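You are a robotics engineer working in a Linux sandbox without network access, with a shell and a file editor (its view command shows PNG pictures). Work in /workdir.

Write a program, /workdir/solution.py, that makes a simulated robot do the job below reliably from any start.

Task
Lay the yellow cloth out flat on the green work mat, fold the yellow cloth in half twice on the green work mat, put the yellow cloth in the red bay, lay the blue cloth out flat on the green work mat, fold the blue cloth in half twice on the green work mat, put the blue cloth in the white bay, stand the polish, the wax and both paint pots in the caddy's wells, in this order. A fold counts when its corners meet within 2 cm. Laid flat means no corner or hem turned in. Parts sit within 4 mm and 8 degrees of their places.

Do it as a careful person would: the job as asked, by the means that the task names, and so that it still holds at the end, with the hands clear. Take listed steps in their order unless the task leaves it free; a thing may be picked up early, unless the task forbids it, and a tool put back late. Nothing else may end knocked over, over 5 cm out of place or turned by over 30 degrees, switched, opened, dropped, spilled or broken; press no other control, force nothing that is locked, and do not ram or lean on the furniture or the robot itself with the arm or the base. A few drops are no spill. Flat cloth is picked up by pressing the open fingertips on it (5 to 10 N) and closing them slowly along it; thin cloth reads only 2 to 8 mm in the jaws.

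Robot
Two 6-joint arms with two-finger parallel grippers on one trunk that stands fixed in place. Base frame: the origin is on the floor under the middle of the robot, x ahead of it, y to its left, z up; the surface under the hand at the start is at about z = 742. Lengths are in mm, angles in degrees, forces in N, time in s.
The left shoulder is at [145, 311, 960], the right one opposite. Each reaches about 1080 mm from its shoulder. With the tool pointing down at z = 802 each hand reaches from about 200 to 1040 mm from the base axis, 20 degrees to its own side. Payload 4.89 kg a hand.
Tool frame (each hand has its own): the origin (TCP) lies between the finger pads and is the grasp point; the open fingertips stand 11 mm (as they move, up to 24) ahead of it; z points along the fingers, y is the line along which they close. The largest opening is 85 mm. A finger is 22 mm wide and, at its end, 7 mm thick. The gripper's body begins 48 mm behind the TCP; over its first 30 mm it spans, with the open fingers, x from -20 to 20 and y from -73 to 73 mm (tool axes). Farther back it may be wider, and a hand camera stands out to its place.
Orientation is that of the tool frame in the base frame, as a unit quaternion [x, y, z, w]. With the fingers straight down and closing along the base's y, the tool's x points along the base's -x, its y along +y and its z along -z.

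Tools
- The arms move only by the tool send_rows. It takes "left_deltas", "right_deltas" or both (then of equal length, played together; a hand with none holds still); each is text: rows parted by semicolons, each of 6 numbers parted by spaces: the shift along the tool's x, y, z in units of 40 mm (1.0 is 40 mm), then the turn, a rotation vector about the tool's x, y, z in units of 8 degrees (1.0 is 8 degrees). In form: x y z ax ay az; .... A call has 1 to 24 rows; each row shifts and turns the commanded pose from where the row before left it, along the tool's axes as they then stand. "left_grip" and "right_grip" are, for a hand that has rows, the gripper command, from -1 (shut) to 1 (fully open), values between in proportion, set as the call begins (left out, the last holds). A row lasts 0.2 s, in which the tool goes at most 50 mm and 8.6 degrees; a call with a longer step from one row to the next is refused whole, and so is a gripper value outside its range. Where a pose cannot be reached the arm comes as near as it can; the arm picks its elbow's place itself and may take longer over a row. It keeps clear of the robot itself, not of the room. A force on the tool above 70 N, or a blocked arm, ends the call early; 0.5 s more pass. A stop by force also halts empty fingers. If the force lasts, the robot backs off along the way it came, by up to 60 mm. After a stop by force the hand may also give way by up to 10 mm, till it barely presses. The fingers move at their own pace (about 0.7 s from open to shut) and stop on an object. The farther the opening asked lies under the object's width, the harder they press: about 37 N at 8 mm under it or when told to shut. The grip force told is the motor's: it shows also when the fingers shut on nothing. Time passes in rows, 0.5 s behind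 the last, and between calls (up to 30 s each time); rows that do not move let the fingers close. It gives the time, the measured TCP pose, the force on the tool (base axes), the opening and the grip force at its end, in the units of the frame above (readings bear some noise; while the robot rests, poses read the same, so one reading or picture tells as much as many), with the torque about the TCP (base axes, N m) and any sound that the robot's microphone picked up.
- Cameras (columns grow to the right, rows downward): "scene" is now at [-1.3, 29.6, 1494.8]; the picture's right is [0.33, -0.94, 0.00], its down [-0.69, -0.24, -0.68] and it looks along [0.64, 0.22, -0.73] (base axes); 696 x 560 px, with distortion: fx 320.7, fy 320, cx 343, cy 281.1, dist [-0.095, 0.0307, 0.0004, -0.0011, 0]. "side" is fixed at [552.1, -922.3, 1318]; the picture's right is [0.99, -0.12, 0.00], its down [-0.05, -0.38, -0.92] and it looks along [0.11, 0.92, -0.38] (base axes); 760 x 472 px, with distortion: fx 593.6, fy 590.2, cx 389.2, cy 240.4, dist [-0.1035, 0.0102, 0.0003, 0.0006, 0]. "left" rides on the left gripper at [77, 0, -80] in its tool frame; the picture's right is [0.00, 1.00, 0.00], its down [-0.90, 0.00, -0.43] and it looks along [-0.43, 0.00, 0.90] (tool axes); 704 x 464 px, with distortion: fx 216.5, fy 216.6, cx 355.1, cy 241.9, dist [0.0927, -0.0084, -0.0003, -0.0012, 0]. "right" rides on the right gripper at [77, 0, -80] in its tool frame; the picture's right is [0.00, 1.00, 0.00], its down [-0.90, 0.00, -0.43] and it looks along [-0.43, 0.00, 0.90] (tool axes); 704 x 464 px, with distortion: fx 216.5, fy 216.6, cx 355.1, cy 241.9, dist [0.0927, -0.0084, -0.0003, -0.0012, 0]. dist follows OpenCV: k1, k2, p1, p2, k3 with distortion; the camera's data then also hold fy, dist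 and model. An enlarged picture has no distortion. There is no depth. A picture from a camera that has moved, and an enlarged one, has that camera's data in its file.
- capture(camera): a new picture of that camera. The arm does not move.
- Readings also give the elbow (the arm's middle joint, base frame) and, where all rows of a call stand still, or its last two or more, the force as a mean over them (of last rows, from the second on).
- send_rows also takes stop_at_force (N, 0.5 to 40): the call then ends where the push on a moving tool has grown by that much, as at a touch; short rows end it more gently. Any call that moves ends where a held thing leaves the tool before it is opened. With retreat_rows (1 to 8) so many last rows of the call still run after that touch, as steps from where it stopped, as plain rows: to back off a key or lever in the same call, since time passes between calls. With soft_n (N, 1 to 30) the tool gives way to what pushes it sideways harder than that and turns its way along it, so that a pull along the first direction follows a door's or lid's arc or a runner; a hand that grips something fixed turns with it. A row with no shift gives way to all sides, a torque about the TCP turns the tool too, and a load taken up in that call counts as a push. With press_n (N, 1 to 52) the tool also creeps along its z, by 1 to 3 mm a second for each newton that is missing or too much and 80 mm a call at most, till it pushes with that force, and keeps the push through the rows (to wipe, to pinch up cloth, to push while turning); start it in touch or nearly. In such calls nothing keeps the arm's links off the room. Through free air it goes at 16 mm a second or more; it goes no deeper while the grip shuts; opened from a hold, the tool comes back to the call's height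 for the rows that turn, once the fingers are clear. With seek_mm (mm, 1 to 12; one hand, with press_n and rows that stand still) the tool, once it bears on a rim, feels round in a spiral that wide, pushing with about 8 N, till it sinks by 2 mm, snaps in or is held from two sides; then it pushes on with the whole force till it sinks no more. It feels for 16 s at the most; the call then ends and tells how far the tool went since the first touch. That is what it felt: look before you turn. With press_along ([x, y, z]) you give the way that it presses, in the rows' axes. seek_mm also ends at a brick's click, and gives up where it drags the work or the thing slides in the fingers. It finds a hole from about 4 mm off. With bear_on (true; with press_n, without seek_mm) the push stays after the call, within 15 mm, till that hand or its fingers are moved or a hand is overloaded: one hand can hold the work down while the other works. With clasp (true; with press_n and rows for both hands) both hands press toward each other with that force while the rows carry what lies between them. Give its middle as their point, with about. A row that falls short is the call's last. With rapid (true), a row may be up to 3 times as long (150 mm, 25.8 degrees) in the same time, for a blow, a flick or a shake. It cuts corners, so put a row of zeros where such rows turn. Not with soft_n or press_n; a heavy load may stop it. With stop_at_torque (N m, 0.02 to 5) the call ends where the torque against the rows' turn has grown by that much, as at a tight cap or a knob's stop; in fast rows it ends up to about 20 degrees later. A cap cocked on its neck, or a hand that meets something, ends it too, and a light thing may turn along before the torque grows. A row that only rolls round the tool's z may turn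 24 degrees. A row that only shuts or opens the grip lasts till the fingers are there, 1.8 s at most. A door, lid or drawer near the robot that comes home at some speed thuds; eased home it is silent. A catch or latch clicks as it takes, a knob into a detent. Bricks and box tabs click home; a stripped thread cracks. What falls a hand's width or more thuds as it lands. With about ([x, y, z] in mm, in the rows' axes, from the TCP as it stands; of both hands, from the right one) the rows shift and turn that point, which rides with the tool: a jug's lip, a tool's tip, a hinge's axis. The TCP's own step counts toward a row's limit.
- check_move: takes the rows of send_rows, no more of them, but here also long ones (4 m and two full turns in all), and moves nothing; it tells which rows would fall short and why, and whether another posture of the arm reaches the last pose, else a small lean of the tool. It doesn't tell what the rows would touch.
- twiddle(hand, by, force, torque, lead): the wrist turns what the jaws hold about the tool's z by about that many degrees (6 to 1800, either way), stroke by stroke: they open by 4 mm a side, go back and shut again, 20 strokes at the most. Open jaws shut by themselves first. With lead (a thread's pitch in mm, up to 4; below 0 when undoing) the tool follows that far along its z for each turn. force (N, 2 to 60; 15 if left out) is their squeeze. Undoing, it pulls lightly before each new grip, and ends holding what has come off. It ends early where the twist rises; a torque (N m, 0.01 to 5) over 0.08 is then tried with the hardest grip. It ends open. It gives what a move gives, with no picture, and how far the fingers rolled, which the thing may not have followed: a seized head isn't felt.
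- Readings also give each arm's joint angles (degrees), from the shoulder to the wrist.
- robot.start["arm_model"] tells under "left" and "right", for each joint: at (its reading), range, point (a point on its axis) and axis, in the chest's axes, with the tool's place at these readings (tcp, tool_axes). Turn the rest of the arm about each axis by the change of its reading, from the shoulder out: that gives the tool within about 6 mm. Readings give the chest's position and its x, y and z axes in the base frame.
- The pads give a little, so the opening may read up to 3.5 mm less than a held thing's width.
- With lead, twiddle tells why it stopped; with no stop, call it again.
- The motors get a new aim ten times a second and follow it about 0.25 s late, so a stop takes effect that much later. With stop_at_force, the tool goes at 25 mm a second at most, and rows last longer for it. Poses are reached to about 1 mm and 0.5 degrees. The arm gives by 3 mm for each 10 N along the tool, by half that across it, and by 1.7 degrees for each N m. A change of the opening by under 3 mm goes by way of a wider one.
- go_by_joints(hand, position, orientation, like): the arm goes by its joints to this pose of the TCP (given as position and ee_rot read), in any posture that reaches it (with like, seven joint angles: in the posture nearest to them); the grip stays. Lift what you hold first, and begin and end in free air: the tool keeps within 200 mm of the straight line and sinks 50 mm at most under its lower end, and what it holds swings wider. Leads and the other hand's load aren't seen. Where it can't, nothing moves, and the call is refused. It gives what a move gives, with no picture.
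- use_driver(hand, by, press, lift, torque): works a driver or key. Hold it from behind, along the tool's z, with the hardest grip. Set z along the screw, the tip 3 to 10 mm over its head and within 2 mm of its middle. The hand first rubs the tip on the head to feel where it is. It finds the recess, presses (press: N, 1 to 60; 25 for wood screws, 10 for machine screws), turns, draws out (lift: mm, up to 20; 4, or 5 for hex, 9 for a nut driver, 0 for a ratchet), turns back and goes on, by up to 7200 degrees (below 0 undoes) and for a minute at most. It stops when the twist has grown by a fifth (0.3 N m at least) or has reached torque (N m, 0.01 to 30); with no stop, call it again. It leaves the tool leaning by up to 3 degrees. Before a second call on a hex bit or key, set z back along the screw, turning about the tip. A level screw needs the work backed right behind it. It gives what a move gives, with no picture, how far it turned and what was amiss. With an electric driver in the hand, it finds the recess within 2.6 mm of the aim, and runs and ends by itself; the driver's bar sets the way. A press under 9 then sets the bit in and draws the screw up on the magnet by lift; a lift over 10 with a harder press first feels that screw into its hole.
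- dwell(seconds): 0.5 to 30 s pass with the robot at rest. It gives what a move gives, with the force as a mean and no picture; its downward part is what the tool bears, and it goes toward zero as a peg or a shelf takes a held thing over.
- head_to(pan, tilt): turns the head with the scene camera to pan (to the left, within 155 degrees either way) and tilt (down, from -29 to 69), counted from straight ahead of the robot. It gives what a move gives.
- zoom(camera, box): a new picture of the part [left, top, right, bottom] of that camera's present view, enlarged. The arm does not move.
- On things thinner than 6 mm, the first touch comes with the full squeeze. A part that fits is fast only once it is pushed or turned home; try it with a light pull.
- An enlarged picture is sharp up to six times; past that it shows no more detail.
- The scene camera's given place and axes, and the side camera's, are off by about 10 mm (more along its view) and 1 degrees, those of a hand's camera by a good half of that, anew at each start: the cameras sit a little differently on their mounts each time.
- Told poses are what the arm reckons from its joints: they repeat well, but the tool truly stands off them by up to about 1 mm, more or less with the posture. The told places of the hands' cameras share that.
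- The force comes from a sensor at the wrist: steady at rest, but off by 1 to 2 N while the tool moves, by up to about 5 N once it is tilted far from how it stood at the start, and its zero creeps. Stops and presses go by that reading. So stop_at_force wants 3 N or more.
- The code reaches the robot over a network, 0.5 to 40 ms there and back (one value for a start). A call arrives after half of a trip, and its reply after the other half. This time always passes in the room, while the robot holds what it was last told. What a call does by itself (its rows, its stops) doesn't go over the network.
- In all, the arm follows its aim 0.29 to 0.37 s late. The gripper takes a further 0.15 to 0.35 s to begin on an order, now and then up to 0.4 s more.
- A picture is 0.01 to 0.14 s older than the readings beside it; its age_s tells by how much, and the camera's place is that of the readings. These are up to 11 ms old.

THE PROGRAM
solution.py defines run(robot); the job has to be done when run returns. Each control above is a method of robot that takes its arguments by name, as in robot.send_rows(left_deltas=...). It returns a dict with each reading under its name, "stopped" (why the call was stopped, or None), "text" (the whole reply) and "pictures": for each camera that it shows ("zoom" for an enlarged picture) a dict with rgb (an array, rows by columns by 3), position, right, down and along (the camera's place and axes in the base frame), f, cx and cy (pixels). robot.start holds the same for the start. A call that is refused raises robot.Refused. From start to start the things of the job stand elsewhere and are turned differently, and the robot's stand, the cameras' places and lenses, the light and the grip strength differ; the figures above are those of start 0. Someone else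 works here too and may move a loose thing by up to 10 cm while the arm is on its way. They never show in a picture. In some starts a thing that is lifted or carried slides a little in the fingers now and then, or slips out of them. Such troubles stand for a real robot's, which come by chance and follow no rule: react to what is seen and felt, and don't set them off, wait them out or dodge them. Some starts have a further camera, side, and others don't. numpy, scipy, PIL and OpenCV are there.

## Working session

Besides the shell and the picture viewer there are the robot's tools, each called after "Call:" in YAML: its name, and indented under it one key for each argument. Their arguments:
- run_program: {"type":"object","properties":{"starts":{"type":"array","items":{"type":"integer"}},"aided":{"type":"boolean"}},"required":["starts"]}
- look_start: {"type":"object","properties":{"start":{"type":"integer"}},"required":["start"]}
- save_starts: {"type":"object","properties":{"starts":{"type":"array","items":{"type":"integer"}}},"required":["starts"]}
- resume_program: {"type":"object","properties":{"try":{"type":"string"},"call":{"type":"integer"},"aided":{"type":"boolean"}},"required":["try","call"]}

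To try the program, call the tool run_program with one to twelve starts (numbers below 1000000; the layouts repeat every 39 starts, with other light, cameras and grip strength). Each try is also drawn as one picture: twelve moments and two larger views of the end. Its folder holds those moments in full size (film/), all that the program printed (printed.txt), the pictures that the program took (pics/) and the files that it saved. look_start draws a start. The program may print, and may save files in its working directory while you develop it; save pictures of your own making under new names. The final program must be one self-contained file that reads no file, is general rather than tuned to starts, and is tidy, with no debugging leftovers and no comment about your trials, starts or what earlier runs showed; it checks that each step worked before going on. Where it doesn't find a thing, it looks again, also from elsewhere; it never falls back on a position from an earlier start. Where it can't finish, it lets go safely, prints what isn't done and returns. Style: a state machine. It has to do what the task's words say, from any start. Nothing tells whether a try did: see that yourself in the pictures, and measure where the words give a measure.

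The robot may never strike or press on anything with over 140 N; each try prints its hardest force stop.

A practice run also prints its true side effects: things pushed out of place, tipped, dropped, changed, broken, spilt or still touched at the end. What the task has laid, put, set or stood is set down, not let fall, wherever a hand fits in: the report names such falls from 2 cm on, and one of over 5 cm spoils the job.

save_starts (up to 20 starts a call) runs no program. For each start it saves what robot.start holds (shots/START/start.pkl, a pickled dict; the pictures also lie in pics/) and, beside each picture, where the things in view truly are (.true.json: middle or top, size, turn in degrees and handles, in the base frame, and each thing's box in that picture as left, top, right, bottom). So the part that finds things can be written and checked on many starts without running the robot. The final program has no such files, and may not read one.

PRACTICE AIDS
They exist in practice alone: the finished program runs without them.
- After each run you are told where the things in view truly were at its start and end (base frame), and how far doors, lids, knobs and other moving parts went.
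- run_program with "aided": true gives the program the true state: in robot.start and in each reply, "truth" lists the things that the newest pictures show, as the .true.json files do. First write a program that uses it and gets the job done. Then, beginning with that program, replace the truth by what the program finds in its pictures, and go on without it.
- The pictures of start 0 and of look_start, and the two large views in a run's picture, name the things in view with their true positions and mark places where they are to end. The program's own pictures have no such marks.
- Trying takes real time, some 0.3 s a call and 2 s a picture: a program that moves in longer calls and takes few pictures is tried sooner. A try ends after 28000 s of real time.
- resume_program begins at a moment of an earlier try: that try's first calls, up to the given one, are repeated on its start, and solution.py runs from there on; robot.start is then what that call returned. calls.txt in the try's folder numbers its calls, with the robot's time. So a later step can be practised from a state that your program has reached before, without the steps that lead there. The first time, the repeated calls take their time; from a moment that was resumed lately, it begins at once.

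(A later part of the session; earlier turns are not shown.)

View /tmp/m.png

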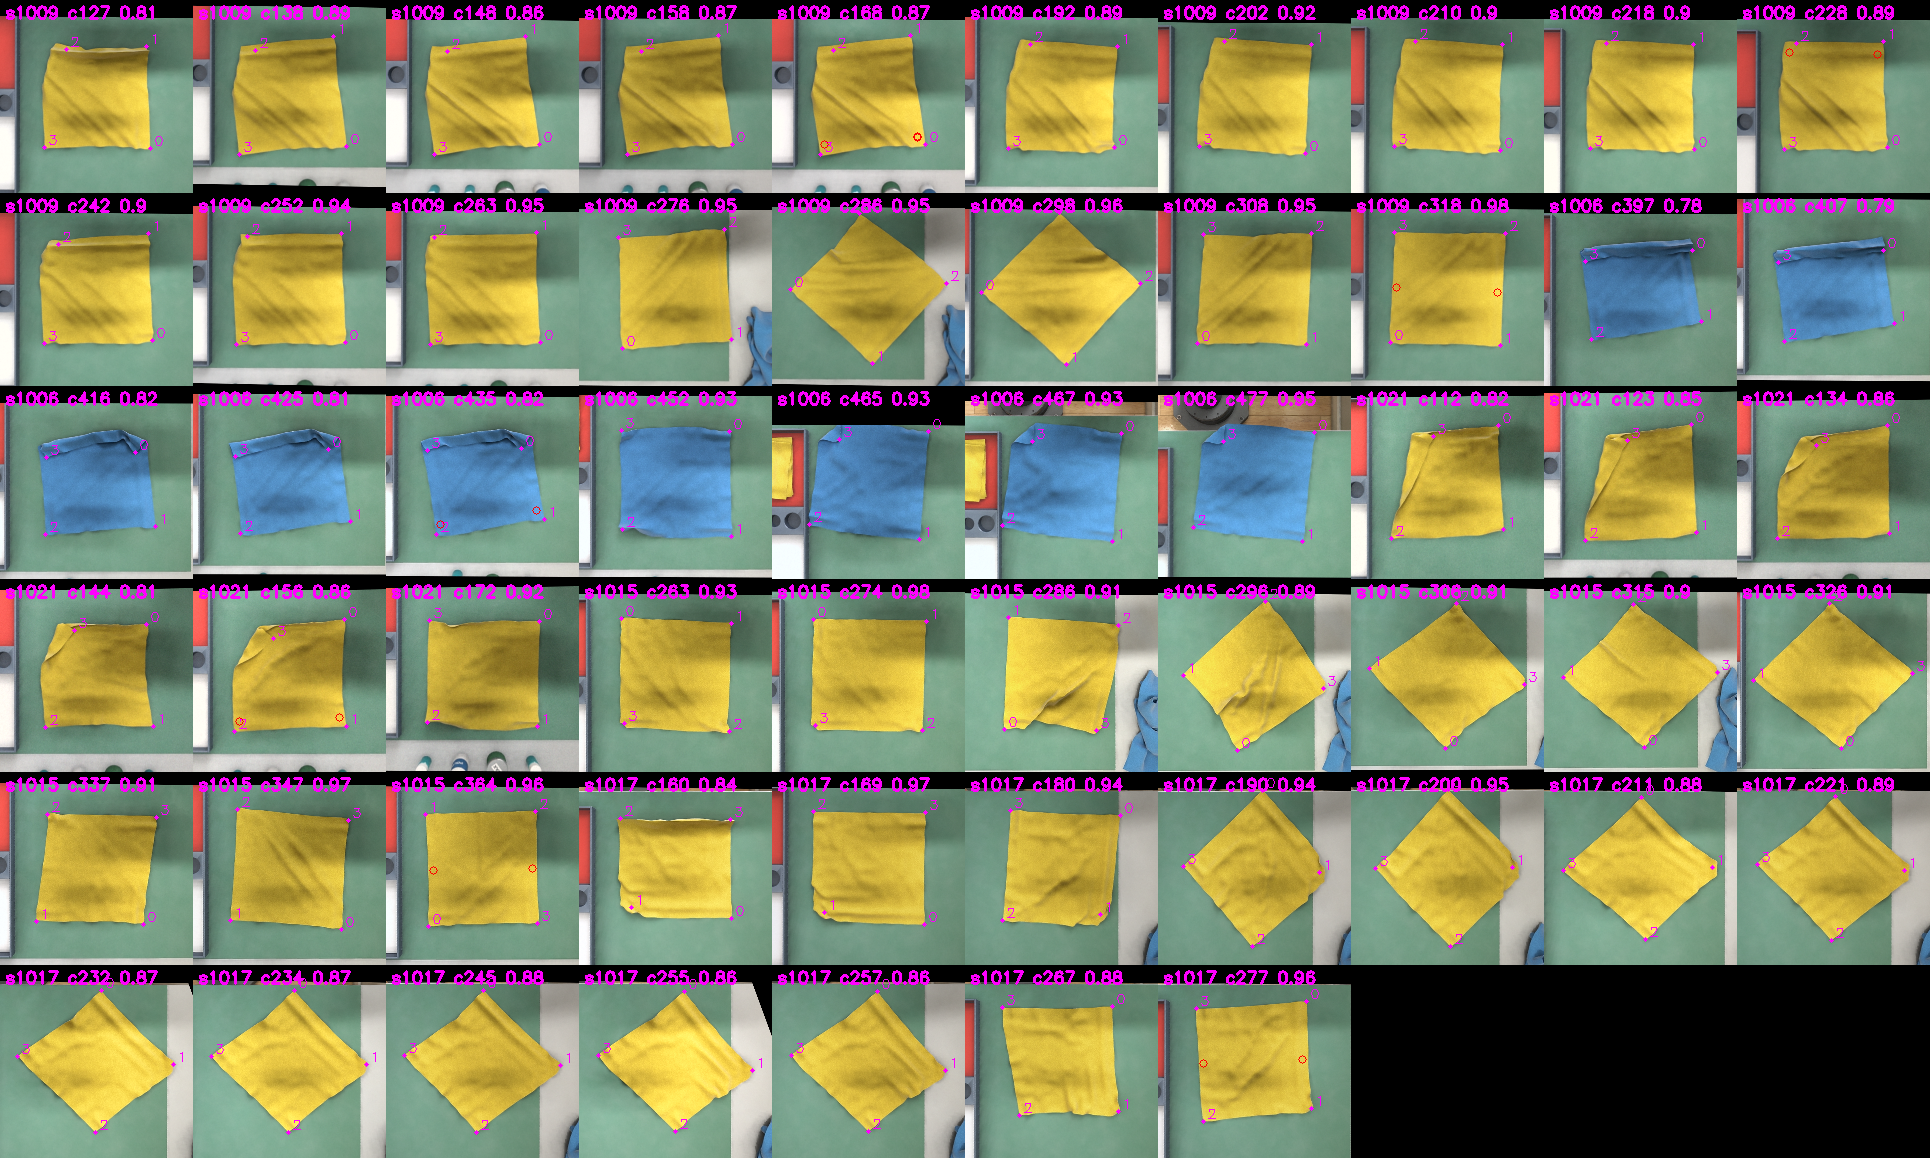

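```bash
cd /workdir; wc -l src/*; cat src/g_job.py
```

```text
  358 src/a_core.py
  110 src/b_survey.py
  101 src/c_things.py
  117 src/d_outline.py
  263 src/e_bench.py
  610 src/f_cloth.py
  263 src/g_job.py
 1822 total


# ---------------------------------------------------------------- the job

MOST_STEPS, MOST_SETBACKS, MOST_LIFTS, MOST_FOLDS = 500, 30, 40, 5


def is_spread(outline):
    """Whether the cloth lies open and four-sided, if perhaps with pleats or a corner turned in."""
    filled = outline.open * SIDE ** 2 / max(cv2.contourArea(outline.corners.astype(np.float32)), 1)
    shorter, longer = sorted((outline.sides[::2].min(), outline.sides[1::2].min()))
    return outline.open > 0.76 and filled > 0.94 and outline.gaps.max() < 33 and shorter > 185 and longer > 222


def is_taut(outline, slack=11.5):
    return outline.open > 0.985 and outline.notch < 60 and np.abs(outline.sides - SIDE - 4).max() < slack


def lies_at(outline, frame, tolerances):
    """Whether the cloth is within so many mm along and across the table, and degrees, of a frame."""
    return (np.abs([*(outline.frame.centre - frame.centre), outline.frame.yaw - frame.yaw]) < tolerances).all()


def is_strip(corners, gaps):
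    sides = np.linalg.norm(np.diff(corners, axis=0), axis=1)
    return (np.abs(sides - [248, 128.5]) < [16, 10.5]).all() and gaps[1:3].max() < 14


def is_square(cloth, shortest, longest):
    """Whether the layers lie on one another: none sticks out, and no hem shows far inside the rim."""
    outline = cloth.outline
    DBG('   shortfall', cloth.shortfall())
    return (shortest < outline.sides.min() and outline.sides.max() < longest and (outline.gaps[:3] < [14, 14, 10]).all()
            and cloth.unevenness() < 0.075 and norm(cloth.shortfall()) < 17.5)


class Job:
    """The state machine: each state is a method that does one step and returns the next state."""

    def __init__(self, robot):
        self.robot = robot
        self.arms = Arms(robot)
        self.bench = Bench(self.arms)
        self.cloths = [Cloth(self.bench, colour) for colour in BAYS]
        self.flaws = []

    @property
    def cloth(self):
        return self.cloths[0]

    def run(self):
        state, setbacks = self.survey, 0
        for _ in range(MOST_STEPS):
            try:
                last = state  # DBG
                state = state()
                if NOTE(self, last, state): return  # DBG
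            except (Setback, self.robot.Refused) as trouble:
                DBG('SETBACK', state.__name__, str(trouble)[:90], *[(self.arms.pose(h).round(), self.arms.width(h)) for h in HANDS])
                setbacks += 1
                state = self.recover
            if state is None or setbacks > MOST_SETBACKS:
                break
        self.finish()

    def survey(self):
        self.bench.survey()
        return self.clear_mat

    def clear_mat(self):
        bench = self.bench
        if any(s.place is None for s in bench.supplies):
            bench.locate_supplies(bench.overviews())
        if not bench.in_the_way():
            return self.inspect
        bench.park(min(bench.in_the_way(), key=lambda s: (s.kind is not POLISH, -s.place[0])))
        return self.clear_mat

    def inspect(self):
        """Looks at the cloth and picks the step that brings it nearer to lying flat."""
        cloth = self.cloth
        outline = cloth.find()
        cloth.centre = outline.frame.centre
        if cloth.layers == 4 and outline.open < 0.35 and cloth.tried[self.check_square] < 3:
            return self.check_bay if norm(cloth.centre - cloth.bay().centre) < 40 else self.check_square
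        if any(other.crowds(cloth.view) and other.lifts < 4 for other in self.cloths[1:]):
            return self.make_room
        x, y = self.bench.mat.offsets(cloth.centre)
        step = self.touch_up(outline) if is_spread(outline) and abs(x) < 130 and -20 < y < 250 else None
        if step is None and outline.open > 0.5 and cloth.hemmed_in() is not None and not cloth.tried[self.draw_clear]:
            step = self.draw_clear
        if step is not None:
            cloth.tried[step] += 1
            return step
        if cloth.lifts > MOST_LIFTS:
            return None
        cloth.misses = 0 if is_spread(outline) else cloth.misses + 1
        return self.trail if y > 280 or cloth.misses % 9 == 8 and outline.open < 0.52 else self.spread

    def touch_up(self, outline):
        """The next step for a cloth that lies open, unless it has to be laid anew."""
        cloth, tried = self.cloth, self.cloth.tried
        turned_in = cloth.worst_corner()[1] > (9.5 if tried[self.turn_out] else 8.5)
        wrinkled = not is_taut(outline) or outline.open < 1.008 and tried[self.stretch] < 2
        if cloth.sense and wrinkled:
            return self.smooth
        if turned_in and tried[self.turn_out] < 3:
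            if lies_at(outline, cloth.brink(), [30, 14, 15]):
                return self.turn_out
            if (outline.open > 0.97 or tried[self.to_brink]) and tried[self.to_brink] < 6:
                return self.to_brink
        if not lies_at(outline, cloth.home(), [75, 40, 15]):
            return self.to_home if tried[self.to_home] < 3 else None
        if wrinkled and tried[self.stretch] < 3:
            return self.stretch
        if turned_in or wrinkled and not (outline.open > 1.005 and is_taut(outline, 22)):
            cloth.near_misses += 1
            if cloth.near_misses < 6 or outline.open < 0.95:
                return None
            self.flaws.append(f"the {cloth.colour} cloth did not come to lie quite flat")
        return self.fold_once if tried[self.fold_once] < 3 else None

    def make_room(self):
        self.cloths[1].find()
        self.cloths[1].set_aside(self.cloth)
        return self.inspect

    def trail(self):
        self.cloth.trail(*self.cloth.choose_point())
        return self.inspect

    def spread(self):
        choice = self.cloth.choose_pair()
        if choice is None:
            return self.trail
        self.cloth.spread(*choice)
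        return self.inspect

    def draw_clear(self):
        self.cloth.draw_clear()
        return self.inspect

    def smooth(self):
        self.cloth.smooth()
        return self.inspect

    def stretch(self):
        self.cloth.stretch()
        return self.inspect

    def to_brink(self):
        self.cloth.to_brink()
        return self.inspect

    def to_home(self):
        self.cloth.glide(self.cloth.home())
        return self.inspect

    def turn_out(self):
        self.cloth.turn_out()
        return self.inspect

    def fold_once(self):
        """A corner that stands up would be tucked under in the lower layer; so the cloth is first turned round."""
        cloth = self.cloth
        if cloth.tried[self.fold_once] == 1:
            self.bench.check_caddy()
        grips = cloth.poise()
        DBG('   tip', cloth.tip_height(), 'skew', round(cloth.outline.skew))
        if cloth.tip_height() > 5 and cloth.tried[self.turn_round] < 2:
            return self.turn_round
        cloth.fold_once(grips)
        return self.fold_twice

    def turn_round(self):
        cloth, home = self.cloth, self.cloth.home()
        cloth.tried = Counter({self.turn_round: cloth.tried[self.turn_round] + 1, self.fold_once: 1})
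        cloth.glide(Frame(home.centre, home.yaw - 90))
        return self.inspect

    def fold_twice(self):
        cloth = self.cloth
        cloth.folds += 1
        corners = cloth.look_at_strip()
        STRIP(self, corners)  # DBG
        if not is_strip(corners, cloth.outline.gaps) and cloth.folds < MOST_FOLDS:
            self.arms.withdraw([RIGHT])
            return self.inspect
        cloth.fold_twice(corners)
        return self.check_square

    def check_square(self):
        cloth = self.cloth
        cloth.tried[self.check_square] += 1
        if cloth.look(cloth.centre, 130, 200, 6) is None or cloth.outline.open > 0.35:
            return self.inspect
        return self.put_away if is_square(cloth, 112, 139.5) or cloth.folds >= MOST_FOLDS else self.trail

    def put_away(self):
        self.cloth.put_away()
        return self.check_bay

    def check_bay(self):
        cloth, bay = self.cloth, self.cloth.bay()
        outline = cloth.look(bay.centre, 120, 200, 10)
        NOTE(self, self.check_bay, self.check_bay); DBG('   bay', outline and (bay.offsets(outline.rim).min(0), bay.offsets(outline.rim).max(0)))  # DBG
        if outline is None:
            return self.inspect
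        if np.abs(bay.offsets(outline.rim)).max() > BAY_HALF + 5:
            return self.trail
        if not is_square(cloth, 102, 145):
            if cloth.folds < MOST_FOLDS:
                return self.trail
            self.flaws.append(f"the corners of the {cloth.colour} cloth may not meet within 2 cm")
        self.cloths.pop(0)
        return self.inspect if self.cloths else self.stow

    def stow(self):
        bench = self.bench
        supply = next((s for s in bench.supplies if not s.stowed), None)
        if supply is None:
            return None
        if supply.place is None:
            bench.locate_supplies(bench.overviews())
        if supply.place is None:
            raise Setback(f"the {supply.kind.name} is not to be seen")
        bench.stow(supply)
        return self.stow

    def recover(self):
        if self.bench.caddy is None:
            return self.survey
        self.release()
        return self.clear_mat if self.cloths else self.stow

    def release(self):
        """Sets down what the hands hold, lets go of it, and parts the hands."""
        arms, mat = self.arms, self.bench.mat
        shut = {h: arms.pose(h) for h in HANDS if arms.width(h) < 15}
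        if any(arms.width(h) > 0.5 and p[2] > 40 for h, p in shut.items()):
            room = min(min(mat.offsets(p[:2])[0] + 150, p[2]) for p in shut.values())
            with suppress(Setback):
                arms.follow([{h: np.r_[p[:2] - turned([max(room, 0), 0], mat.yaw), 30, p[3:]]
                              for h, p in shut.items()}], step=20)
        self.bench.put_down()
        for hand in HANDS:
            with suppress(Setback):
                if arms.width(hand) < 60:
                    arms.withdraw([hand], arms.width(hand) + 22)
        if hand_gap(arms.aims) < 30:
            arms.move(RIGHT, raised(shifted(arms.aims[RIGHT], [0, -140]), 60), step=20)

    def finish(self):
        """Takes the hands clear, and tells what is not done."""
        with suppress(Setback, self.robot.Refused):
            if self.bench.caddy is not None:
                self.release()
                self.arms.travel({LEFT: self.bench.vantage(self.bench.mat.at([-40, 200]), 220),
                                  RIGHT: self.bench.aside()}, 85)
        self.flaws += [f"the {cloth.colour} cloth is not folded and in its bay" for cloth in self.cloths]
        self.flaws += [f"the {s.kind.name} is not in its well" for s in self.bench.supplies if not s.stowed]
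        DBG('END', self.flaws)
        print("Not done: " + "; ".join(dict.fromkeys(self.flaws)) if self.flaws else "Done.")
```

```bash
cd /workdir; cat src/f_cloth.py
```

```text
# ---------------------------------------------------------------- handling a cloth

LANE_Y = 80.0                   # the middle of the strip of the mat on which cloths are laid
HEAPS = {"yellow": (-60, 340), "blue": (140, 340)}      # where to look first, in the mat's frame
OUTWARD = {LEFT: 1, RIGHT: -1}
PINCH = 30.0                    # the fingers' opening before a pinch
SPLAY = {LEFT: 15.0, RIGHT: 25.0}

# Ways to lay what hangs from the hands: advance, height, and the fingertips' trailing lean.
# The last two are swings, a row to each point: they throw the hem out, so that it lands flat.
TRAIL_WAY = ((0, 370, 0), (30, 330, 0), (110, 285, 0), (210, 200, 0), (340, 50, -15), (370, 20, -15))
SPREAD_WAY = ((265, 285, 0), (155, 290, 0), (45, 282, 0), (155, 225, 0), (180, 95, -8), (245, 42, -15),
              (285, 26, -15), (305, 18, -15))
FOLD_WAY = ((160, 168, 0), (135, 170, 0), (30, 170, 0), (108, 90, 15), (128, 30, 30), (165, 20, 30), (180, 12, 30))
OVERHANG = 21.0                 # so far cloth juts out over a rim without drooping
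FLAT_TILT = 48.0                # the hand's lean as it takes cloth from the side
ARCH = (77, 68, 59, 49)         # the openings through which the fingers push up an arch
TAIL = 48.0                     # a trailed square follows the hand like a point so far behind it
TOW_HEIGHTS = ((-50, 40, 135, 170), (46, 64, 64, 48))   # the hand's places along the bay, and its heights there
WRIST_NEAR = 312.0              # a wrist nearer than this meets the trunk


def placed(hold, frame, height, lean=(0, 0)):
    """The poses of hands that stand as the hold ({hand: pose}) says within a frame."""
    return {h: tilted(pose(frame.at(p[:2]), height, p[3] + frame.yaw, *p[4:]), lean) for h, p in hold.items()}


def laying(hold, start, direction, way):
    """The stations that lay a hanging cloth from a start frame on, along a direction in that frame."""
    ahead, stations = turned(direction, start.yaw), []
    for advance, height, lean in way:
        place = start.centre + advance * ahead
        if ahead[0] < -0.7:
            lean = min(lean, np.degrees((place[0] - WRIST_NEAR) / 266))
        stations.append(placed(hold, Frame(place, start.yaw), height, -lean * ahead))
    return stations


def abreast(span):
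    """The hold of two hands side by side, leaning apart where they are close."""
    return {h: pose([0, side * span / 2], 0, -90 * side, SPLAY[h] * ramp(span, 205, 130)) for h, side in OUTWARD.items()}


def astride(span):
    """The hold of two hands that close across the line between them."""
    return {h: pose([0, side * span / 2], 0, -90) for h, side in OUTWARD.items()}


class Cloth:
    """Spreads, folds and puts away the cloth of one colour."""

    def __init__(self, bench, colour):
        self.bench, self.arms, self.colour = bench, bench.arms, colour
        self.outline = self.view = None
        self.centre = None              # where it should lie
        self.held_at = []               # where the hands last let go of it
        self.ear = None                 # the place and the gap of a corner that is being taken to the mat's edge
        self.sense = 0                  # the sense in which it was just spread
        self.layers = 1                 # how thick it was last laid
        self.tried = Counter()          # what was tried since it was last laid
        self.lifts = self.misses = self.near_misses = self.folds = 0
        self.random = np.random.default_rng(0)

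    def trace(self, centre, half, level):
        """Takes the outline of the cloth, as lying on that level, from where the camera is."""
        SPY[0].tag = 'look ' + self.colour  # DBG
        self.view = self.bench.eye.enlarged(centre, half)
        SPY[0].tag = ''  # DBG
        rim = cloth_rim(self.view, self.colour, centre, half + 100, self.bench.caddy, level)
        self.outline = None if rim is None else Outline(rim)
        return self.outline

    def look(self, centre, half, height, level=2.0):
        """Takes the outline from above, with the hands clear of the cloth."""
        poses = [pose(centre + [45, 0], h) for h in range(height, height - 101, -20)]
        above = next((p for p in poses if self.arms.reaches(LEFT, p)), None)
        above = self.bench.vantage(poses[-1][:2], poses[-1][2]) if above is None else above
        self.arms.travel({LEFT: above, RIGHT: self.bench.aside()}, 85)
        return self.trace(centre, half, level)

    def find(self):
        """Looks for the cloth where it should lie, else elsewhere; and again, if it is off the picture's middle."""
        places = list(self.bench.mat.at([HEAPS[self.colour], (0, LANE_Y + 20), (-160, 100), (0, -150)]))
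        for centre in places if self.centre is None else [self.centre] + places[1:] + places[:1]:
            for _ in range(3):
                if self.look(centre, 225, 330) is None:
                    break
                if np.abs(self.outline.rim - centre).max() < 185:
                    return self.outline
                offset = self.bench.mat.offsets((self.outline.rim.min(axis=0) + self.outline.rim.max(axis=0)) / 2)
                centre, last = self.bench.mat.at(np.clip(offset, [-200, -200], [150, 350])), centre
                if norm(centre - last) < 30:
                    return self.outline
        if self.outline is None:
            raise Setback(f"the {self.colour} cloth is not to be seen")
        return self.outline

    def carry(self, stations, spare=0, **options):
        """Takes the held cloth through stations, with the tools leaning where reach needs it."""
        hands = [h for h in HANDS if h in stations[0]]
        for station, hand in itertools.product(stations, hands):
            leaned = self.arms.leaned(hand, station[hand], spare)
            station[hand] = station[hand] if leaned is None else leaned
        self.check_hold(hands)
        self.arms.follow(stations, **options)
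        self.check_hold(hands)

    def swing(self, stations):
        self.carry(stations[:1], 30, step=25, rest=2)
        t = self.arms.readings['time_s']  # DBG
        self.carry(stations[1:], 30, step=145, rapid=True)
        DBG('   swing', round(self.arms.readings['time_s'] - t - 0.2 * len(stations), 2))

    def check_hold(self, hands):
        if min(self.arms.width(h) for h in hands) < 1.0:
            raise Slipped(f"the {self.colour} cloth is not in the fingers")

    def press(self, grips, force):
        """Sets the fingertips on the cloth and lowers them till they push with that force.

        An arm that is drawn in is stiff, and pushes less.
        """
        arms = self.arms
        touch = {h: raised(p, 2 + heel(p)) for h, p in grips.items()}
        wanted = {h: np.interp(arm_shape(h, p)[1], [300, 500], [0.7 * force, force]) for h, p in grips.items()}
        arms.follow([{h: raised(p, 9) for h, p in touch.items()}], step=20, rest=4)
        free = {h: arms.force(h)[2] for h in grips}
        arms.follow([touch], step=3, stop_at_force=8, rest=3)
        for _ in range(10):
            lack = {h: wanted[h] - arms.force(h)[2] + free[h] for h in grips if arms.aims[h][2] > touch[h][2] - 9}
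            lack = {h: newtons for h, newtons in lack.items() if not -3 < newtons < 1}
            if not lack:
                return
            arms.follow([{h: raised(arms.aims[h], -np.clip(newtons / 3.5, -1, 2.5)) for h, newtons in lack.items()}],
                        rest=3)

    def pinch(self, grips, opening=PINCH):
        """Presses the open fingertips on the cloth under them and closes them along it."""
        arms = self.arms
        for force, least in ((5.5, 1.35), (8.0, 1.0)):
            self.press(grips, force)
            arms.stay(list(grips), opening=0)
            DBG('   shut', *[(h[0], round(arm_shape(h, p)[1]), round(p[4]), round(arms.pose(h)[2], 1), arms.force(h)[2], arms.width(h)) for h, p in grips.items()])
            grips = {h: p for h, p in grips.items() if arms.width(h) < least}
            if not grips:
                return
            arms.follow([{h: raised(p, 25) for h, p in grips.items()}], step=8, opening=opening, rest=0)
        raise Setback("the fingers missed the cloth")

    def pick_up(self, grips, destination):
        """Pinches the cloth in order to lay it anew."""
        self.lifts += 1
        self.arms.travel({h: raised(p, 55) for h, p in grips.items()}, PINCH, rest=0)
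        self.pinch(grips)
        self.centre, self.held_at, self.ear = destination, [], None
        self.sense, self.layers, self.tried = 0, 1, Counter()

    def grip_at(self, hand, vertex, side, facing):
        """What speaks against pinching at a vertex, along its hem on one side (1 or -1), and the pose for it.

        A pinch leaves a crease. Along a hem that does no harm; across a corner it turns the corner in.
        """
        square, choices = ramp(vertex.angle, 50, 80), []
        place = vertex.place + (34 - 7 * square) * turned(vertex.inward, -16 * side * square)
        yaw = facing + wrap(bearing(vertex.inward) + side * (15 + 30 * square) - facing, 180)
        for turn in range(-20, 21, 10) if self.bench.room_at(place) else ():
            ends = self.arms.pitched(hand, [pose(place, self.bench.level(place) + h, yaw + turn) for h in (0, 60)])
            if ends is not None:
                ahead = np.clip(ends[0][4], -8, 8) * heading(yaw + turn)
                choices.append(((turn / 25) ** 2 + (ends[0][4] / 50) ** 2,
                                shifted(ends[0], ahead * (ahead @ vertex.inward > 0))))
        return min(choices, key=lambda choice: choice[0], default=(np.inf, None))

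    def promise(self, vertex):
        """How likely a vertex is to be one of the cloth's own corners; folds bring them to the far left."""
        x, y = self.outline.frame.offsets(vertex.place)
        return vertex.corner + (self.layers > 1) * (0.6 * np.sign(x) + 0.3 * np.sign(y))

    def choose_point(self):
        """The best grip for the left hand alone (at a likely corner, else anywhere), and its vertex."""
        outline, choices = self.outline, []
        spots = list(outline.vertices)
        for place in outline.rim[::40]:
            inward = unit(outline.frame.centre - place)
            spots += [Vertex(0, place + depth * inward, inward, 0, -0.55 - depth / 100) for depth in (0, 35)]
        for spot, side in itertools.product(spots, (1, -1)):
            cost, grip = self.grip_at(LEFT, spot, side, 0)
            if grip is not None and outline.depth(grip[:2]) > 5:
                choices.append((self.promise(spot) - cost + self.random.normal(0, 0.1), grip, spot))
        if not choices:
            raise Setback(f"the {self.colour} cloth is out of reach")
        return max(choices, key=lambda choice: choice[0])[1:]

    def trail(self, grip, vertex):
        """Lifts the cloth by one point till it hangs, and trails it out across the mat."""
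        mat = self.bench.mat
        start = Frame(mat.at([-30, 330]), mat.yaw + 7)
        hold = {LEFT: pose([0, 0], 0, np.clip(wrap(grip[3] + 90 - bearing(vertex.inward)), -135, 135))}
        self.pick_up({LEFT: grip}, start.at([0, -225]))
        self.carry([{LEFT: pose(grip[:2] + share * (start.centre - grip[:2]), height, grip[3]), "step": step}
                    for share, height, step in ((0.1, 120, 25), (0.6, 370, 35))], rest=0)
        self.carry(laying(hold, start, [0, -1], TRAIL_WAY), step=22)
        self.arms.withdraw([LEFT])

    def crowds(self, view):
        """Whether the picture shows this cloth on the part of the mat that the other one needs."""
        mat = self.bench.mat
        rim = cloth_rim(view, self.colour, mat.at([0, 170]), 300, self.bench.caddy)
        if rim is None or mat.offsets(rim)[:, 1].min() > 255:
            return False
        self.centre = rim.mean(axis=0)
        return True

    def hold_down(self, other):
        """Sets the right hand's fingertips on the cloth, near another cloth's outline."""
        places = [p for p in grid(self.centre, 180, 15).reshape(-1, 2) if self.outline.depth(p) > 15]
        for place in sorted(places, key=lambda p: abs(other.depth(p) + 45)):
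            ways = self.leaned({RIGHT: [pose(place, 0, 60)]})
            if ways and hand_gap({LEFT: self.arms.aims[LEFT], RIGHT: ways[RIGHT][0]}) > 70:
                self.touch(ways, 8)
                return

    def set_aside(self, other):
        """Lifts the cloth off another, on which it may have caught, and lowers it in a heap beside the mat."""
        grip, place = self.choose_point()[0], self.bench.mat.at([130, 410])
        above = tilted(pose(place, 385), [0, 24])
        self.pick_up({LEFT: grip}, None)
        other.hold_down(self.outline)
        self.carry([{LEFT: p} for p in (raised(grip, 100), pose(grip, 385), above, raised(above, -345))], step=20)
        self.arms.withdraw([LEFT])

    def choose_pair(self):
        """The best grips for both hands, at best at the ends of a hem that hung free, and the sense to lay in.

        The sense is 1 away from the robot and -1 toward it; the cloth keeps its upper side up.
        """
        outline, choices = self.outline, []
        for right, left in itertools.permutations(outline.vertices, 2):
            span, turn = norm(left.place - right.place), wrap(bearing(left.place - right.place) - 90)
            if span < 150 or not -80 < turn < 100:
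                continue
            costs, grips = zip(*(self.grip_at(h, v, np.copysign(1, across(v.inward) @ heading(facing)), facing)
                                 for h, v, facing in ((LEFT, left, turn - 90), (RIGHT, right, turn + 90))))
            hem = ramp(outline.waviness(left, right), 25, 10) * ramp(abs(span - 240), 45, 20)
            again = sum(norm(v.place - place) < 55 for v in (left, right) for place in self.held_at)
            merit = (sum(self.promise(v) + 1.5 * ramp(v.angle, 150, 100) for v in (left, right)) + 1.5 * hem
                     - min(span, 260) / 170 - 0.5 * left.corner * right.corner * ramp(span, 265, 285)
                     - 0.5 * again ** 2 - sum(costs) - (turn / 150) ** 2 + self.random.normal(0, 0.1))
            if np.isfinite(merit) and hand_gap(dict(zip(HANDS, grips))) > 20:
                sense = -np.copysign(1, (left.inward + right.inward) @ heading(turn))
                choices.append((merit, dict(zip(HANDS, grips)), sense))
        return max(choices, key=lambda choice: choice[0])[1:] if choices else None

    def spread(self, grips, sense):
        """Lifts the cloth by two points, draws it out between them and lays it on the mat."""
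        mat = self.bench.mat
        line = grips[LEFT][:2] - grips[RIGHT][:2]
        middle, span, turn = grips[RIGHT][:2] + line / 2, norm(line) - 4, wrap(bearing(line) - 90 - mat.yaw)
        farthest = min(np.clip(790 - mat.centre[0], 140, 205), self.bench.free_depth() - 45)
        nearest = max(WRIST_NEAR + 45 - mat.centre[0], -230)
        start = Frame(mat.at([nearest if sense > 0 else farthest, LANE_Y]), mat.yaw)
< truncated lines 264-352 >
...   self.stroke({LEFT: [pose(place, 0), pose(place + shift, 0)]})
                return

    def worst_corner(self):
        """The number and the gap of the corner that is most turned in. One that stands up may look flat for a while."""
        gaps = self.outline.gaps.copy()
        if self.ear is not None:
            known = np.linalg.norm(self.outline.corners - self.ear[0], axis=1).argmin()
            gaps[known] = max(gaps[known], self.ear[1])
        return gaps.argmax(), gaps.max()

    def glide(self, goal):
        """Slides the flat cloth as a whole toward a frame, by a quarter turn at most."""
        start = self.outline.frame
        half = np.clip(goal.yaw - start.yaw, -90, 90) / 2
        way = np.linspace([*start.centre, -half], [*goal.centre, half], int(abs(half) / 7) + 2)
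        self.expect(goal.centre - start.centre, 2 * half)
        self.stroke({h: [pose([x, y] + side * 102 * heading(85 + turn), 0, turn - 60 * side) for x, y, turn in way]
                     for h, side in OUTWARD.items()})

    def home(self):
        """Where the cloth should lie to be folded."""
        mat = self.bench.mat
        return Frame(mat.at([np.clip(560 - mat.centre[0], -50, 40), LANE_Y]), mat.yaw)

    def brink(self):
        """Where the cloth should lie for its turned-in corner to jut out over the mat's left edge."""
        mat, (corner, gap) = self.bench.mat, self.worst_corner()
        x = min(mat.offsets(self.home().centre)[0], 15)
        y = MAT_HALF[1] - SIDE / 2 ** 0.5 + 2 * max(gap, 16) + 20
        return Frame(mat.at([x, y]), mat.yaw + wrap(90 - bearing(SQUARE[corner])))

    def to_brink(self):
        goal, (corner, gap) = self.brink(), self.worst_corner()
        self.ear = self.outline.corners[corner], gap
        self.glide(goal)

    def turn_out(self):
        """Draws the corner that juts out back onto the mat, under a fingertip that hovers just above the cloth.

        The mat's edge catches a tip that is turned under, and the finger one that is turned over.
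        """
        arms, mat = self.arms, self.bench.mat
        x, y = mat.offsets(self.outline.corners[self.worst_corner()[0]])
        back = turned([0, MAT_HALF[1] - 36 - y], mat.yaw)
        pull = pose(mat.at([x, y - 290]), 0, 60)
        ways = self.touch({LEFT: [pose(mat.at([x, MAT_HALF[1] - 17]), 0, mat.yaw)],
                           RIGHT: [pull, shifted(pull, back)]}, 2.5)
        hover = np.r_[ways[LEFT][0][:2], arms.pose(LEFT)[2] + 1.0, ways[LEFT][0][3:]]
        start, end = (raised(p, -2) for p in ways[RIGHT])
        self.ear = None
        self.expect(back)
        arms.follow([{LEFT: hover, RIGHT: start}, {RIGHT: end, "step": 4},
                     {LEFT: raised(hover, 30), RIGHT: raised(end, 30)}], step=15, rest=0)

    def inside(self, corner):
        """A place just inside the corner of that number, and past its tip if that is turned in."""
        place, gap = self.outline.corners[corner], self.outline.gaps[corner]
        return place + (24 + 2.2 * gap * (gap > 7)) * unit(self.outline.corners.mean(axis=0) - place)

    def smooth(self):
        """Slides the cloth back by its trailing corners, which pulls out the pleat along the hem that was held."""
        back, corners = -60 * self.sense * heading(self.bench.mat.yaw), (3, 0) if self.sense > 0 else (2, 1)
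        self.expect(0.7 * back)
        self.stroke(self.slides(corners, (back, back)))

    def stretch(self):
        """Draws apart the two corners that lack most of their distance, which pulls out wrinkles."""
        corners = self.outline.corners

        def lack(ends):
            return norm(SQUARE[ends[0]] - SQUARE[ends[1]]) * 0.512 * SIDE - norm(corners[ends[0]] - corners[ends[1]])

        for left, right in sorted([(2, 0), (3, 1), (2, 1), (3, 0), (3, 2), (0, 1), (2, 3), (1, 0)], key=lack)[::-1]:
            shift = np.clip(lack((left, right)), 6, 50) / 2 * unit(corners[left] - corners[right])
            ways = self.slides((left, right), (shift, -shift))
            if self.leaned(ways):
                DBG('   stretch', left, right, shift)
                self.stroke(ways)
                return

    def midline(self, offsets=(0, 0)):
        """The rim's points so far beyond the middles of its right and its left side."""
        ends = self.outline.corners.reshape(2, 2, 2).mean(axis=1) + np.outer(offsets, heading(self.outline.frame.yaw))
        return [self.outline.crossing(end, ends[1] - ends[0]) for end in ends]

    def overweight(self, hand):
        """How much farther the cloth reaches to one side of the fingers than to the other."""
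        view = View(self.arms.robot.capture(camera=hand)["pictures"][hand])
        p = self.arms.pose(hand)
        band = view.sample(at_height(Frame(p[:2], p[3]).at(grid([0, 0], (20, 150), 1.0)), 2))
        along = np.flatnonzero(colour_mask(band, self.colour, 0.7).sum(axis=0) > 8) - 150
        DBG('    along', hand[0], along[[0, -1]] if len(along) else None)
        return along[0] + along[-1] if len(along) else np.inf

    def tip_height(self):
        """How high the near left corner stands, by its shift between the picture from above and a low one."""
        above, low, outline = self.view, self.bench.eye.whole(), self.outline
        outward = unit(outline.corners[3] - outline.corners[1])
        tip = outline.rim[(outline.rim @ outward).argmax()]
        rim = cloth_rim(low, self.colour, tip, 70, self.bench.caddy)
        if rim is None:
            raise Setback(f"the {self.colour} cloth is no longer where it was")
        seen = max(rim, key=lambda p: (norm(p - tip) < 25, p @ turned(outward, 15)))
        rays = above.pixels(at_height(tip, 2)), low.pixels(at_height(seen, 2))
        return min(range(22), key=lambda height: norm(above.ground(rays[0], height) - low.ground(rays[1], height)))

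    def poise(self):
        """Brings the hands over the line of the first fold; returns their poses on it and aloft.

        The line slants, which shares a skewed cloth's misfit out between both directions.
        """
        arms = self.arms
        slant = np.clip(1.2 + 0.22 * self.outline.skew, -3, 5)
        right, left = self.midline([1 - slant, 1 + slant])
        places = placed(astride(norm(left - right) - 24), Frame((right + left) / 2, bearing(left - right) - 90), 0)
        grips = {h: arms.pitched(h, [p, raised(p, FOLD_WAY[0][1])], 24) for h, p in places.items()}
        if any(ends is None or not self.bench.room_at(ends[0][:2]) for ends in grips.values()):
            raise Setback(f"the {self.colour} cloth lies out of reach for a fold")
        arms.travel({h: raised(ends[0], 14) for h, ends in grips.items()}, 36)
        return grips

    def fold_once(self, grips):
        """Lifts the flat cloth by its middle line, so that it hangs folded, and lays it as a strip.

        The strip's right end juts out over the caddy's rim, where a finger can get under both
        its layers. The right hand keeps hold of the fold there.
        """
        arms, caddy = self.arms, self.bench.caddy
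        span, hems_x = norm(grips[LEFT][0][:2] - grips[RIGHT][0][:2]), max(78, WRIST_NEAR + 312 - caddy.centre[0])
        start = Frame(caddy.at([hems_x + 68, BAY_HALF - OVERHANG + 12 + span / 2]), caddy.yaw)
        way = laying(astride(span), start, [-1, 0], FOLD_WAY)
        for station in way:
            station[RIGHT][2] += np.interp(station[RIGHT][2], [12, 112], [CADDY_TOP + 4, 0])
        before = np.array([self.overweight(h) for h in HANDS])
        if np.abs(before).max() > 38:
            raise Setback(f"the {self.colour} cloth is no longer where it was")
        self.pinch({h: ends[0] for h, ends in grips.items()}, 36)
        after = np.array([self.overweight(h) for h in HANDS])
        DBG('   overweight', before, after - before)
        if np.abs(after - before).max() > 9.5:
            raise Setback(f"the fingers took the {self.colour} cloth off its middle")
        self.centre, self.layers = start.at([-110, 0]), 2
        self.carry([{h: ends[1] for h, ends in grips.items()} | {"step": 16}], rest=0)
        self.swing(way)
        arms.withdraw([LEFT])
        held = way[-1][RIGHT]
        arms.move(RIGHT, tilted(pose(held, held[2], caddy.yaw - 90), 45 * heading(caddy.yaw)), rest=0)

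    def look_at_strip(self):
        """The corners of the strip that the right hand holds: far right, far left and near left."""
        centre = self.arms.aims[RIGHT][:2] + [50, 115]
        self.arms.travel({LEFT: self.bench.vantage(centre + [110, 30], 220)}, 85)
        if self.trace(centre, 170, 4) is None:
            raise Setback(f"the {self.colour} cloth is not to be seen")
        corners = self.outline.corners[1:].copy()
        corners[0] = self.view.ground(self.view.pixels(at_height(corners[0], 4)), CADDY_TOP + 2)
        return corners

    def grasp_flat(self, corner):
        """Takes the corner that juts out over the rim from the side; returns the hand's yaw for that."""
        arms, caddy = self.arms, self.bench.caddy
        x, y = caddy.offsets(corner) + [-15, 17]
        nail, ahead = caddy.at([max(x, 52), min(y, BAY_HALF - 6)]), heading(caddy.yaw + 90)
        for yaw in caddy.yaw + np.r_[15, -190:-211:-2]:
            pointing = heading(wrap(yaw, 180) + 90)
            grip = tilted(pose(nail + 14 * pointing, CADDY_FLOOR + 21, yaw), FLAT_TILT * pointing)
            ready = shifted(grip, -22 * ahead)
            if arms.reaches(LEFT, ready) and (yaw < -90 or arm_shape(LEFT, ready)[1] < 780):
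                break
        else:
            raise Setback(f"the end of the {self.colour} cloth is out of reach")
        arms.move(LEFT, self.bench.vantage(nail + [40, 130], 170, max(yaw, -150)), rest=0)
        arms.follow([{LEFT: raised(ready, 45)}, {LEFT: ready, "step": 10}, {LEFT: grip, "step": 6},
                     {LEFT: raised(grip, 12), "step": 6}], opening=42)
        TIPS(SPY[0], 'in', LEFT, (235, 150, 475, 350))  # DBG
        arms.stay([LEFT], opening=0)
        DBG('   flat', round(yaw), round(x), round(y), arms.width(LEFT), round(hand_gap(arms.aims)))
        return yaw

    def fold_twice(self, corners):
        """Turns the strip's right half over onto its left half, like a page."""
        arms, ahead = self.arms, heading(self.bench.caddy.yaw)
        yaw = self.grasp_flat(corners[0])
        end = bearing(corners[1] - corners[2])
        starts = {h: arms.aims[h][:2] for h in HANDS}
        goals = dict(zip(HANDS, Frame(corners[1], end).at([[-15, -28], [-115, -19]])))
        stations = []
        for angle in (18, 35, 50, 70, 90, 110, 130, 150, 165, 180):
            cos, sin = heading(angle)
            share, twist = (1 - cos) / 2, (1 - cos) * (-15 if yaw > -90 else 22)
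            at = {h: pose(starts[h] + share * (goals[h] - starts[h]), 40 - 25 * share + 72 * sin) for h in HANDS}
            at[LEFT][3], at[RIGHT][3] = yaw + twist, bearing(ahead) - 90 + angle
            lean = (FLAT_TILT - 78 * share) * heading(wrap(yaw, 180) + twist + 90) - 10 * sin * ahead
            stations.append({LEFT: tilted(at[LEFT], lean), RIGHT: tilted(at[RIGHT], 45 * ahead), "step": 14})
        self.carry(stations, rest=2)
        self.centre, self.layers = Frame(corners[1], end).at([-62, -62]), 4
        arms.follow([{h: raised(arms.aims[h], 4) for h in HANDS}], opening=16, rest=0)
        arms.withdraw(HANDS, 16)
        arms.move(RIGHT, shifted(arms.aims[RIGHT], [30, -110]), rest=0)

    def grasp_fold(self, fold, inward):
        """Takes all layers of the last fold from the side, while the left hand pushes it up into an arch."""
        arms, yaw = self.arms, bearing(inward)
        arching = pose(fold + 15 * inward, 0, yaw - 180, 37)
        grip = tilted(pose(fold + 26 * inward, 15.8, yaw - 90), FLAT_TILT * inward)
        ready = shifted(grip, -28 * inward)
        if not (self.bench.room_at(fold - 25 * inward) and arms.reaches(LEFT, arching) and arms.reaches(RIGHT, grip)):
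            raise Setback(f"there is no room for the fingers at the {self.colour} cloth")
        arms.travel({LEFT: raised(arching, 40), RIGHT: raised(ready, 40)}, ARCH[0], rest=0)
        arms.move(RIGHT, raised(ready, 40), opening=30)
        self.press({LEFT: opened(arching, ARCH[0])}, 11)
        arching += arms.aims[LEFT] - opened(arching, ARCH[0])
        for opening in ARCH[1:]:
            arms.move(LEFT, opened(arching, opening), opening=opening)
        TIPS(SPY[0], 'arch', RIGHT, (215, 130, 495, 370))  # DBG
        arms.move(RIGHT, ready, grip, step=9)
        DBG('   arch', arms.force(LEFT), arms.force(RIGHT)); TIPS(SPY[0], 'arch', RIGHT, (215, 130, 495, 370))
        arms.stay([RIGHT], opening=0)
        arms.withdraw([LEFT], ARCH[1])
        arms.move(LEFT, self.bench.vantage(self.bench.mat.at([-40, 230]), 200), rest=0)
        DBG('   held', arms.width(RIGHT)); TIPS(SPY[0], 'arch', RIGHT, (215, 130, 495, 370))

    def put_away(self):
        """Takes the folded cloth by its last fold and trails it over the rim into its bay.

        The fold would roll if it were drawn along anything, so it comes down only at the end.
        """
        bay, inward = self.bay(), across(unit(self.outline.corners[1] - self.outline.corners[0]))
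        self.grasp_fold(self.midline()[0], inward)
        grip = self.arms.aims[RIGHT]
        tail = grip[:2] + TAIL * inward
        knots = np.array([tail, tail - 60 * inward, bay.at([-4, 170]), bay.at([-4, 110])])
        shares = np.linspace(0, 1, 11)[:, None]
        tails = shares ** [0, 1, 2, 3] * (1 - shares) ** [3, 2, 1, 0] * [1, 3, 3, 1] @ knots
        tails = np.vstack([tails, bay.at([[-4, y] for y in np.linspace(90, TAIL - 50, 5)])])
        stations = []
        for tail, course in zip(tails[1:], np.gradient(tails, axis=0)[1:]):
            place = tail + TAIL * unit(course)
            height = min(25 + 0.8 * norm(place - grip[:2]), np.interp(bay.offsets(place)[1], *TOW_HEIGHTS))
            tilt = min(38, np.degrees((place[0] - WRIST_NEAR) / 266) / max(-unit(course)[0], 0.01))
            stations.append({RIGHT: pose(place, height, bearing(-course) - 90, 0, tilt), "step": 12})
        self.carry(stations + [{RIGHT: pose(bay.at([-4, -48]), 19, bay.yaw, 0, 28), "step": 8}])
        self.centre = bay.centre
        self.arms.withdraw([RIGHT], 22)

    def shortfall(self):
        """The way from the uppermost of the folded cloth's four corners to the outermost."""
        corner, rim = self.outline.corners[2], self.outline.rim
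        axes = turned(np.eye(2), bearing(corner - self.outline.corners[3]))
        hems = np.array([top_hem(self.view, self.colour, corner, order) for order in (axes[::-1], axes)])
        offsets = (rim - corner) @ axes.T
        return (offsets[(offsets @ [1, 1.5]).argmax()] + hems) * (hems > 0)

    def unevenness(self):
        return unevenness(self.view, self.outline.frame, np.maximum(self.outline.half - 20, 10))

    def bay(self):
        return Frame(self.bench.caddy.at(BAYS[self.colour]), self.bench.caddy.yaw)
```

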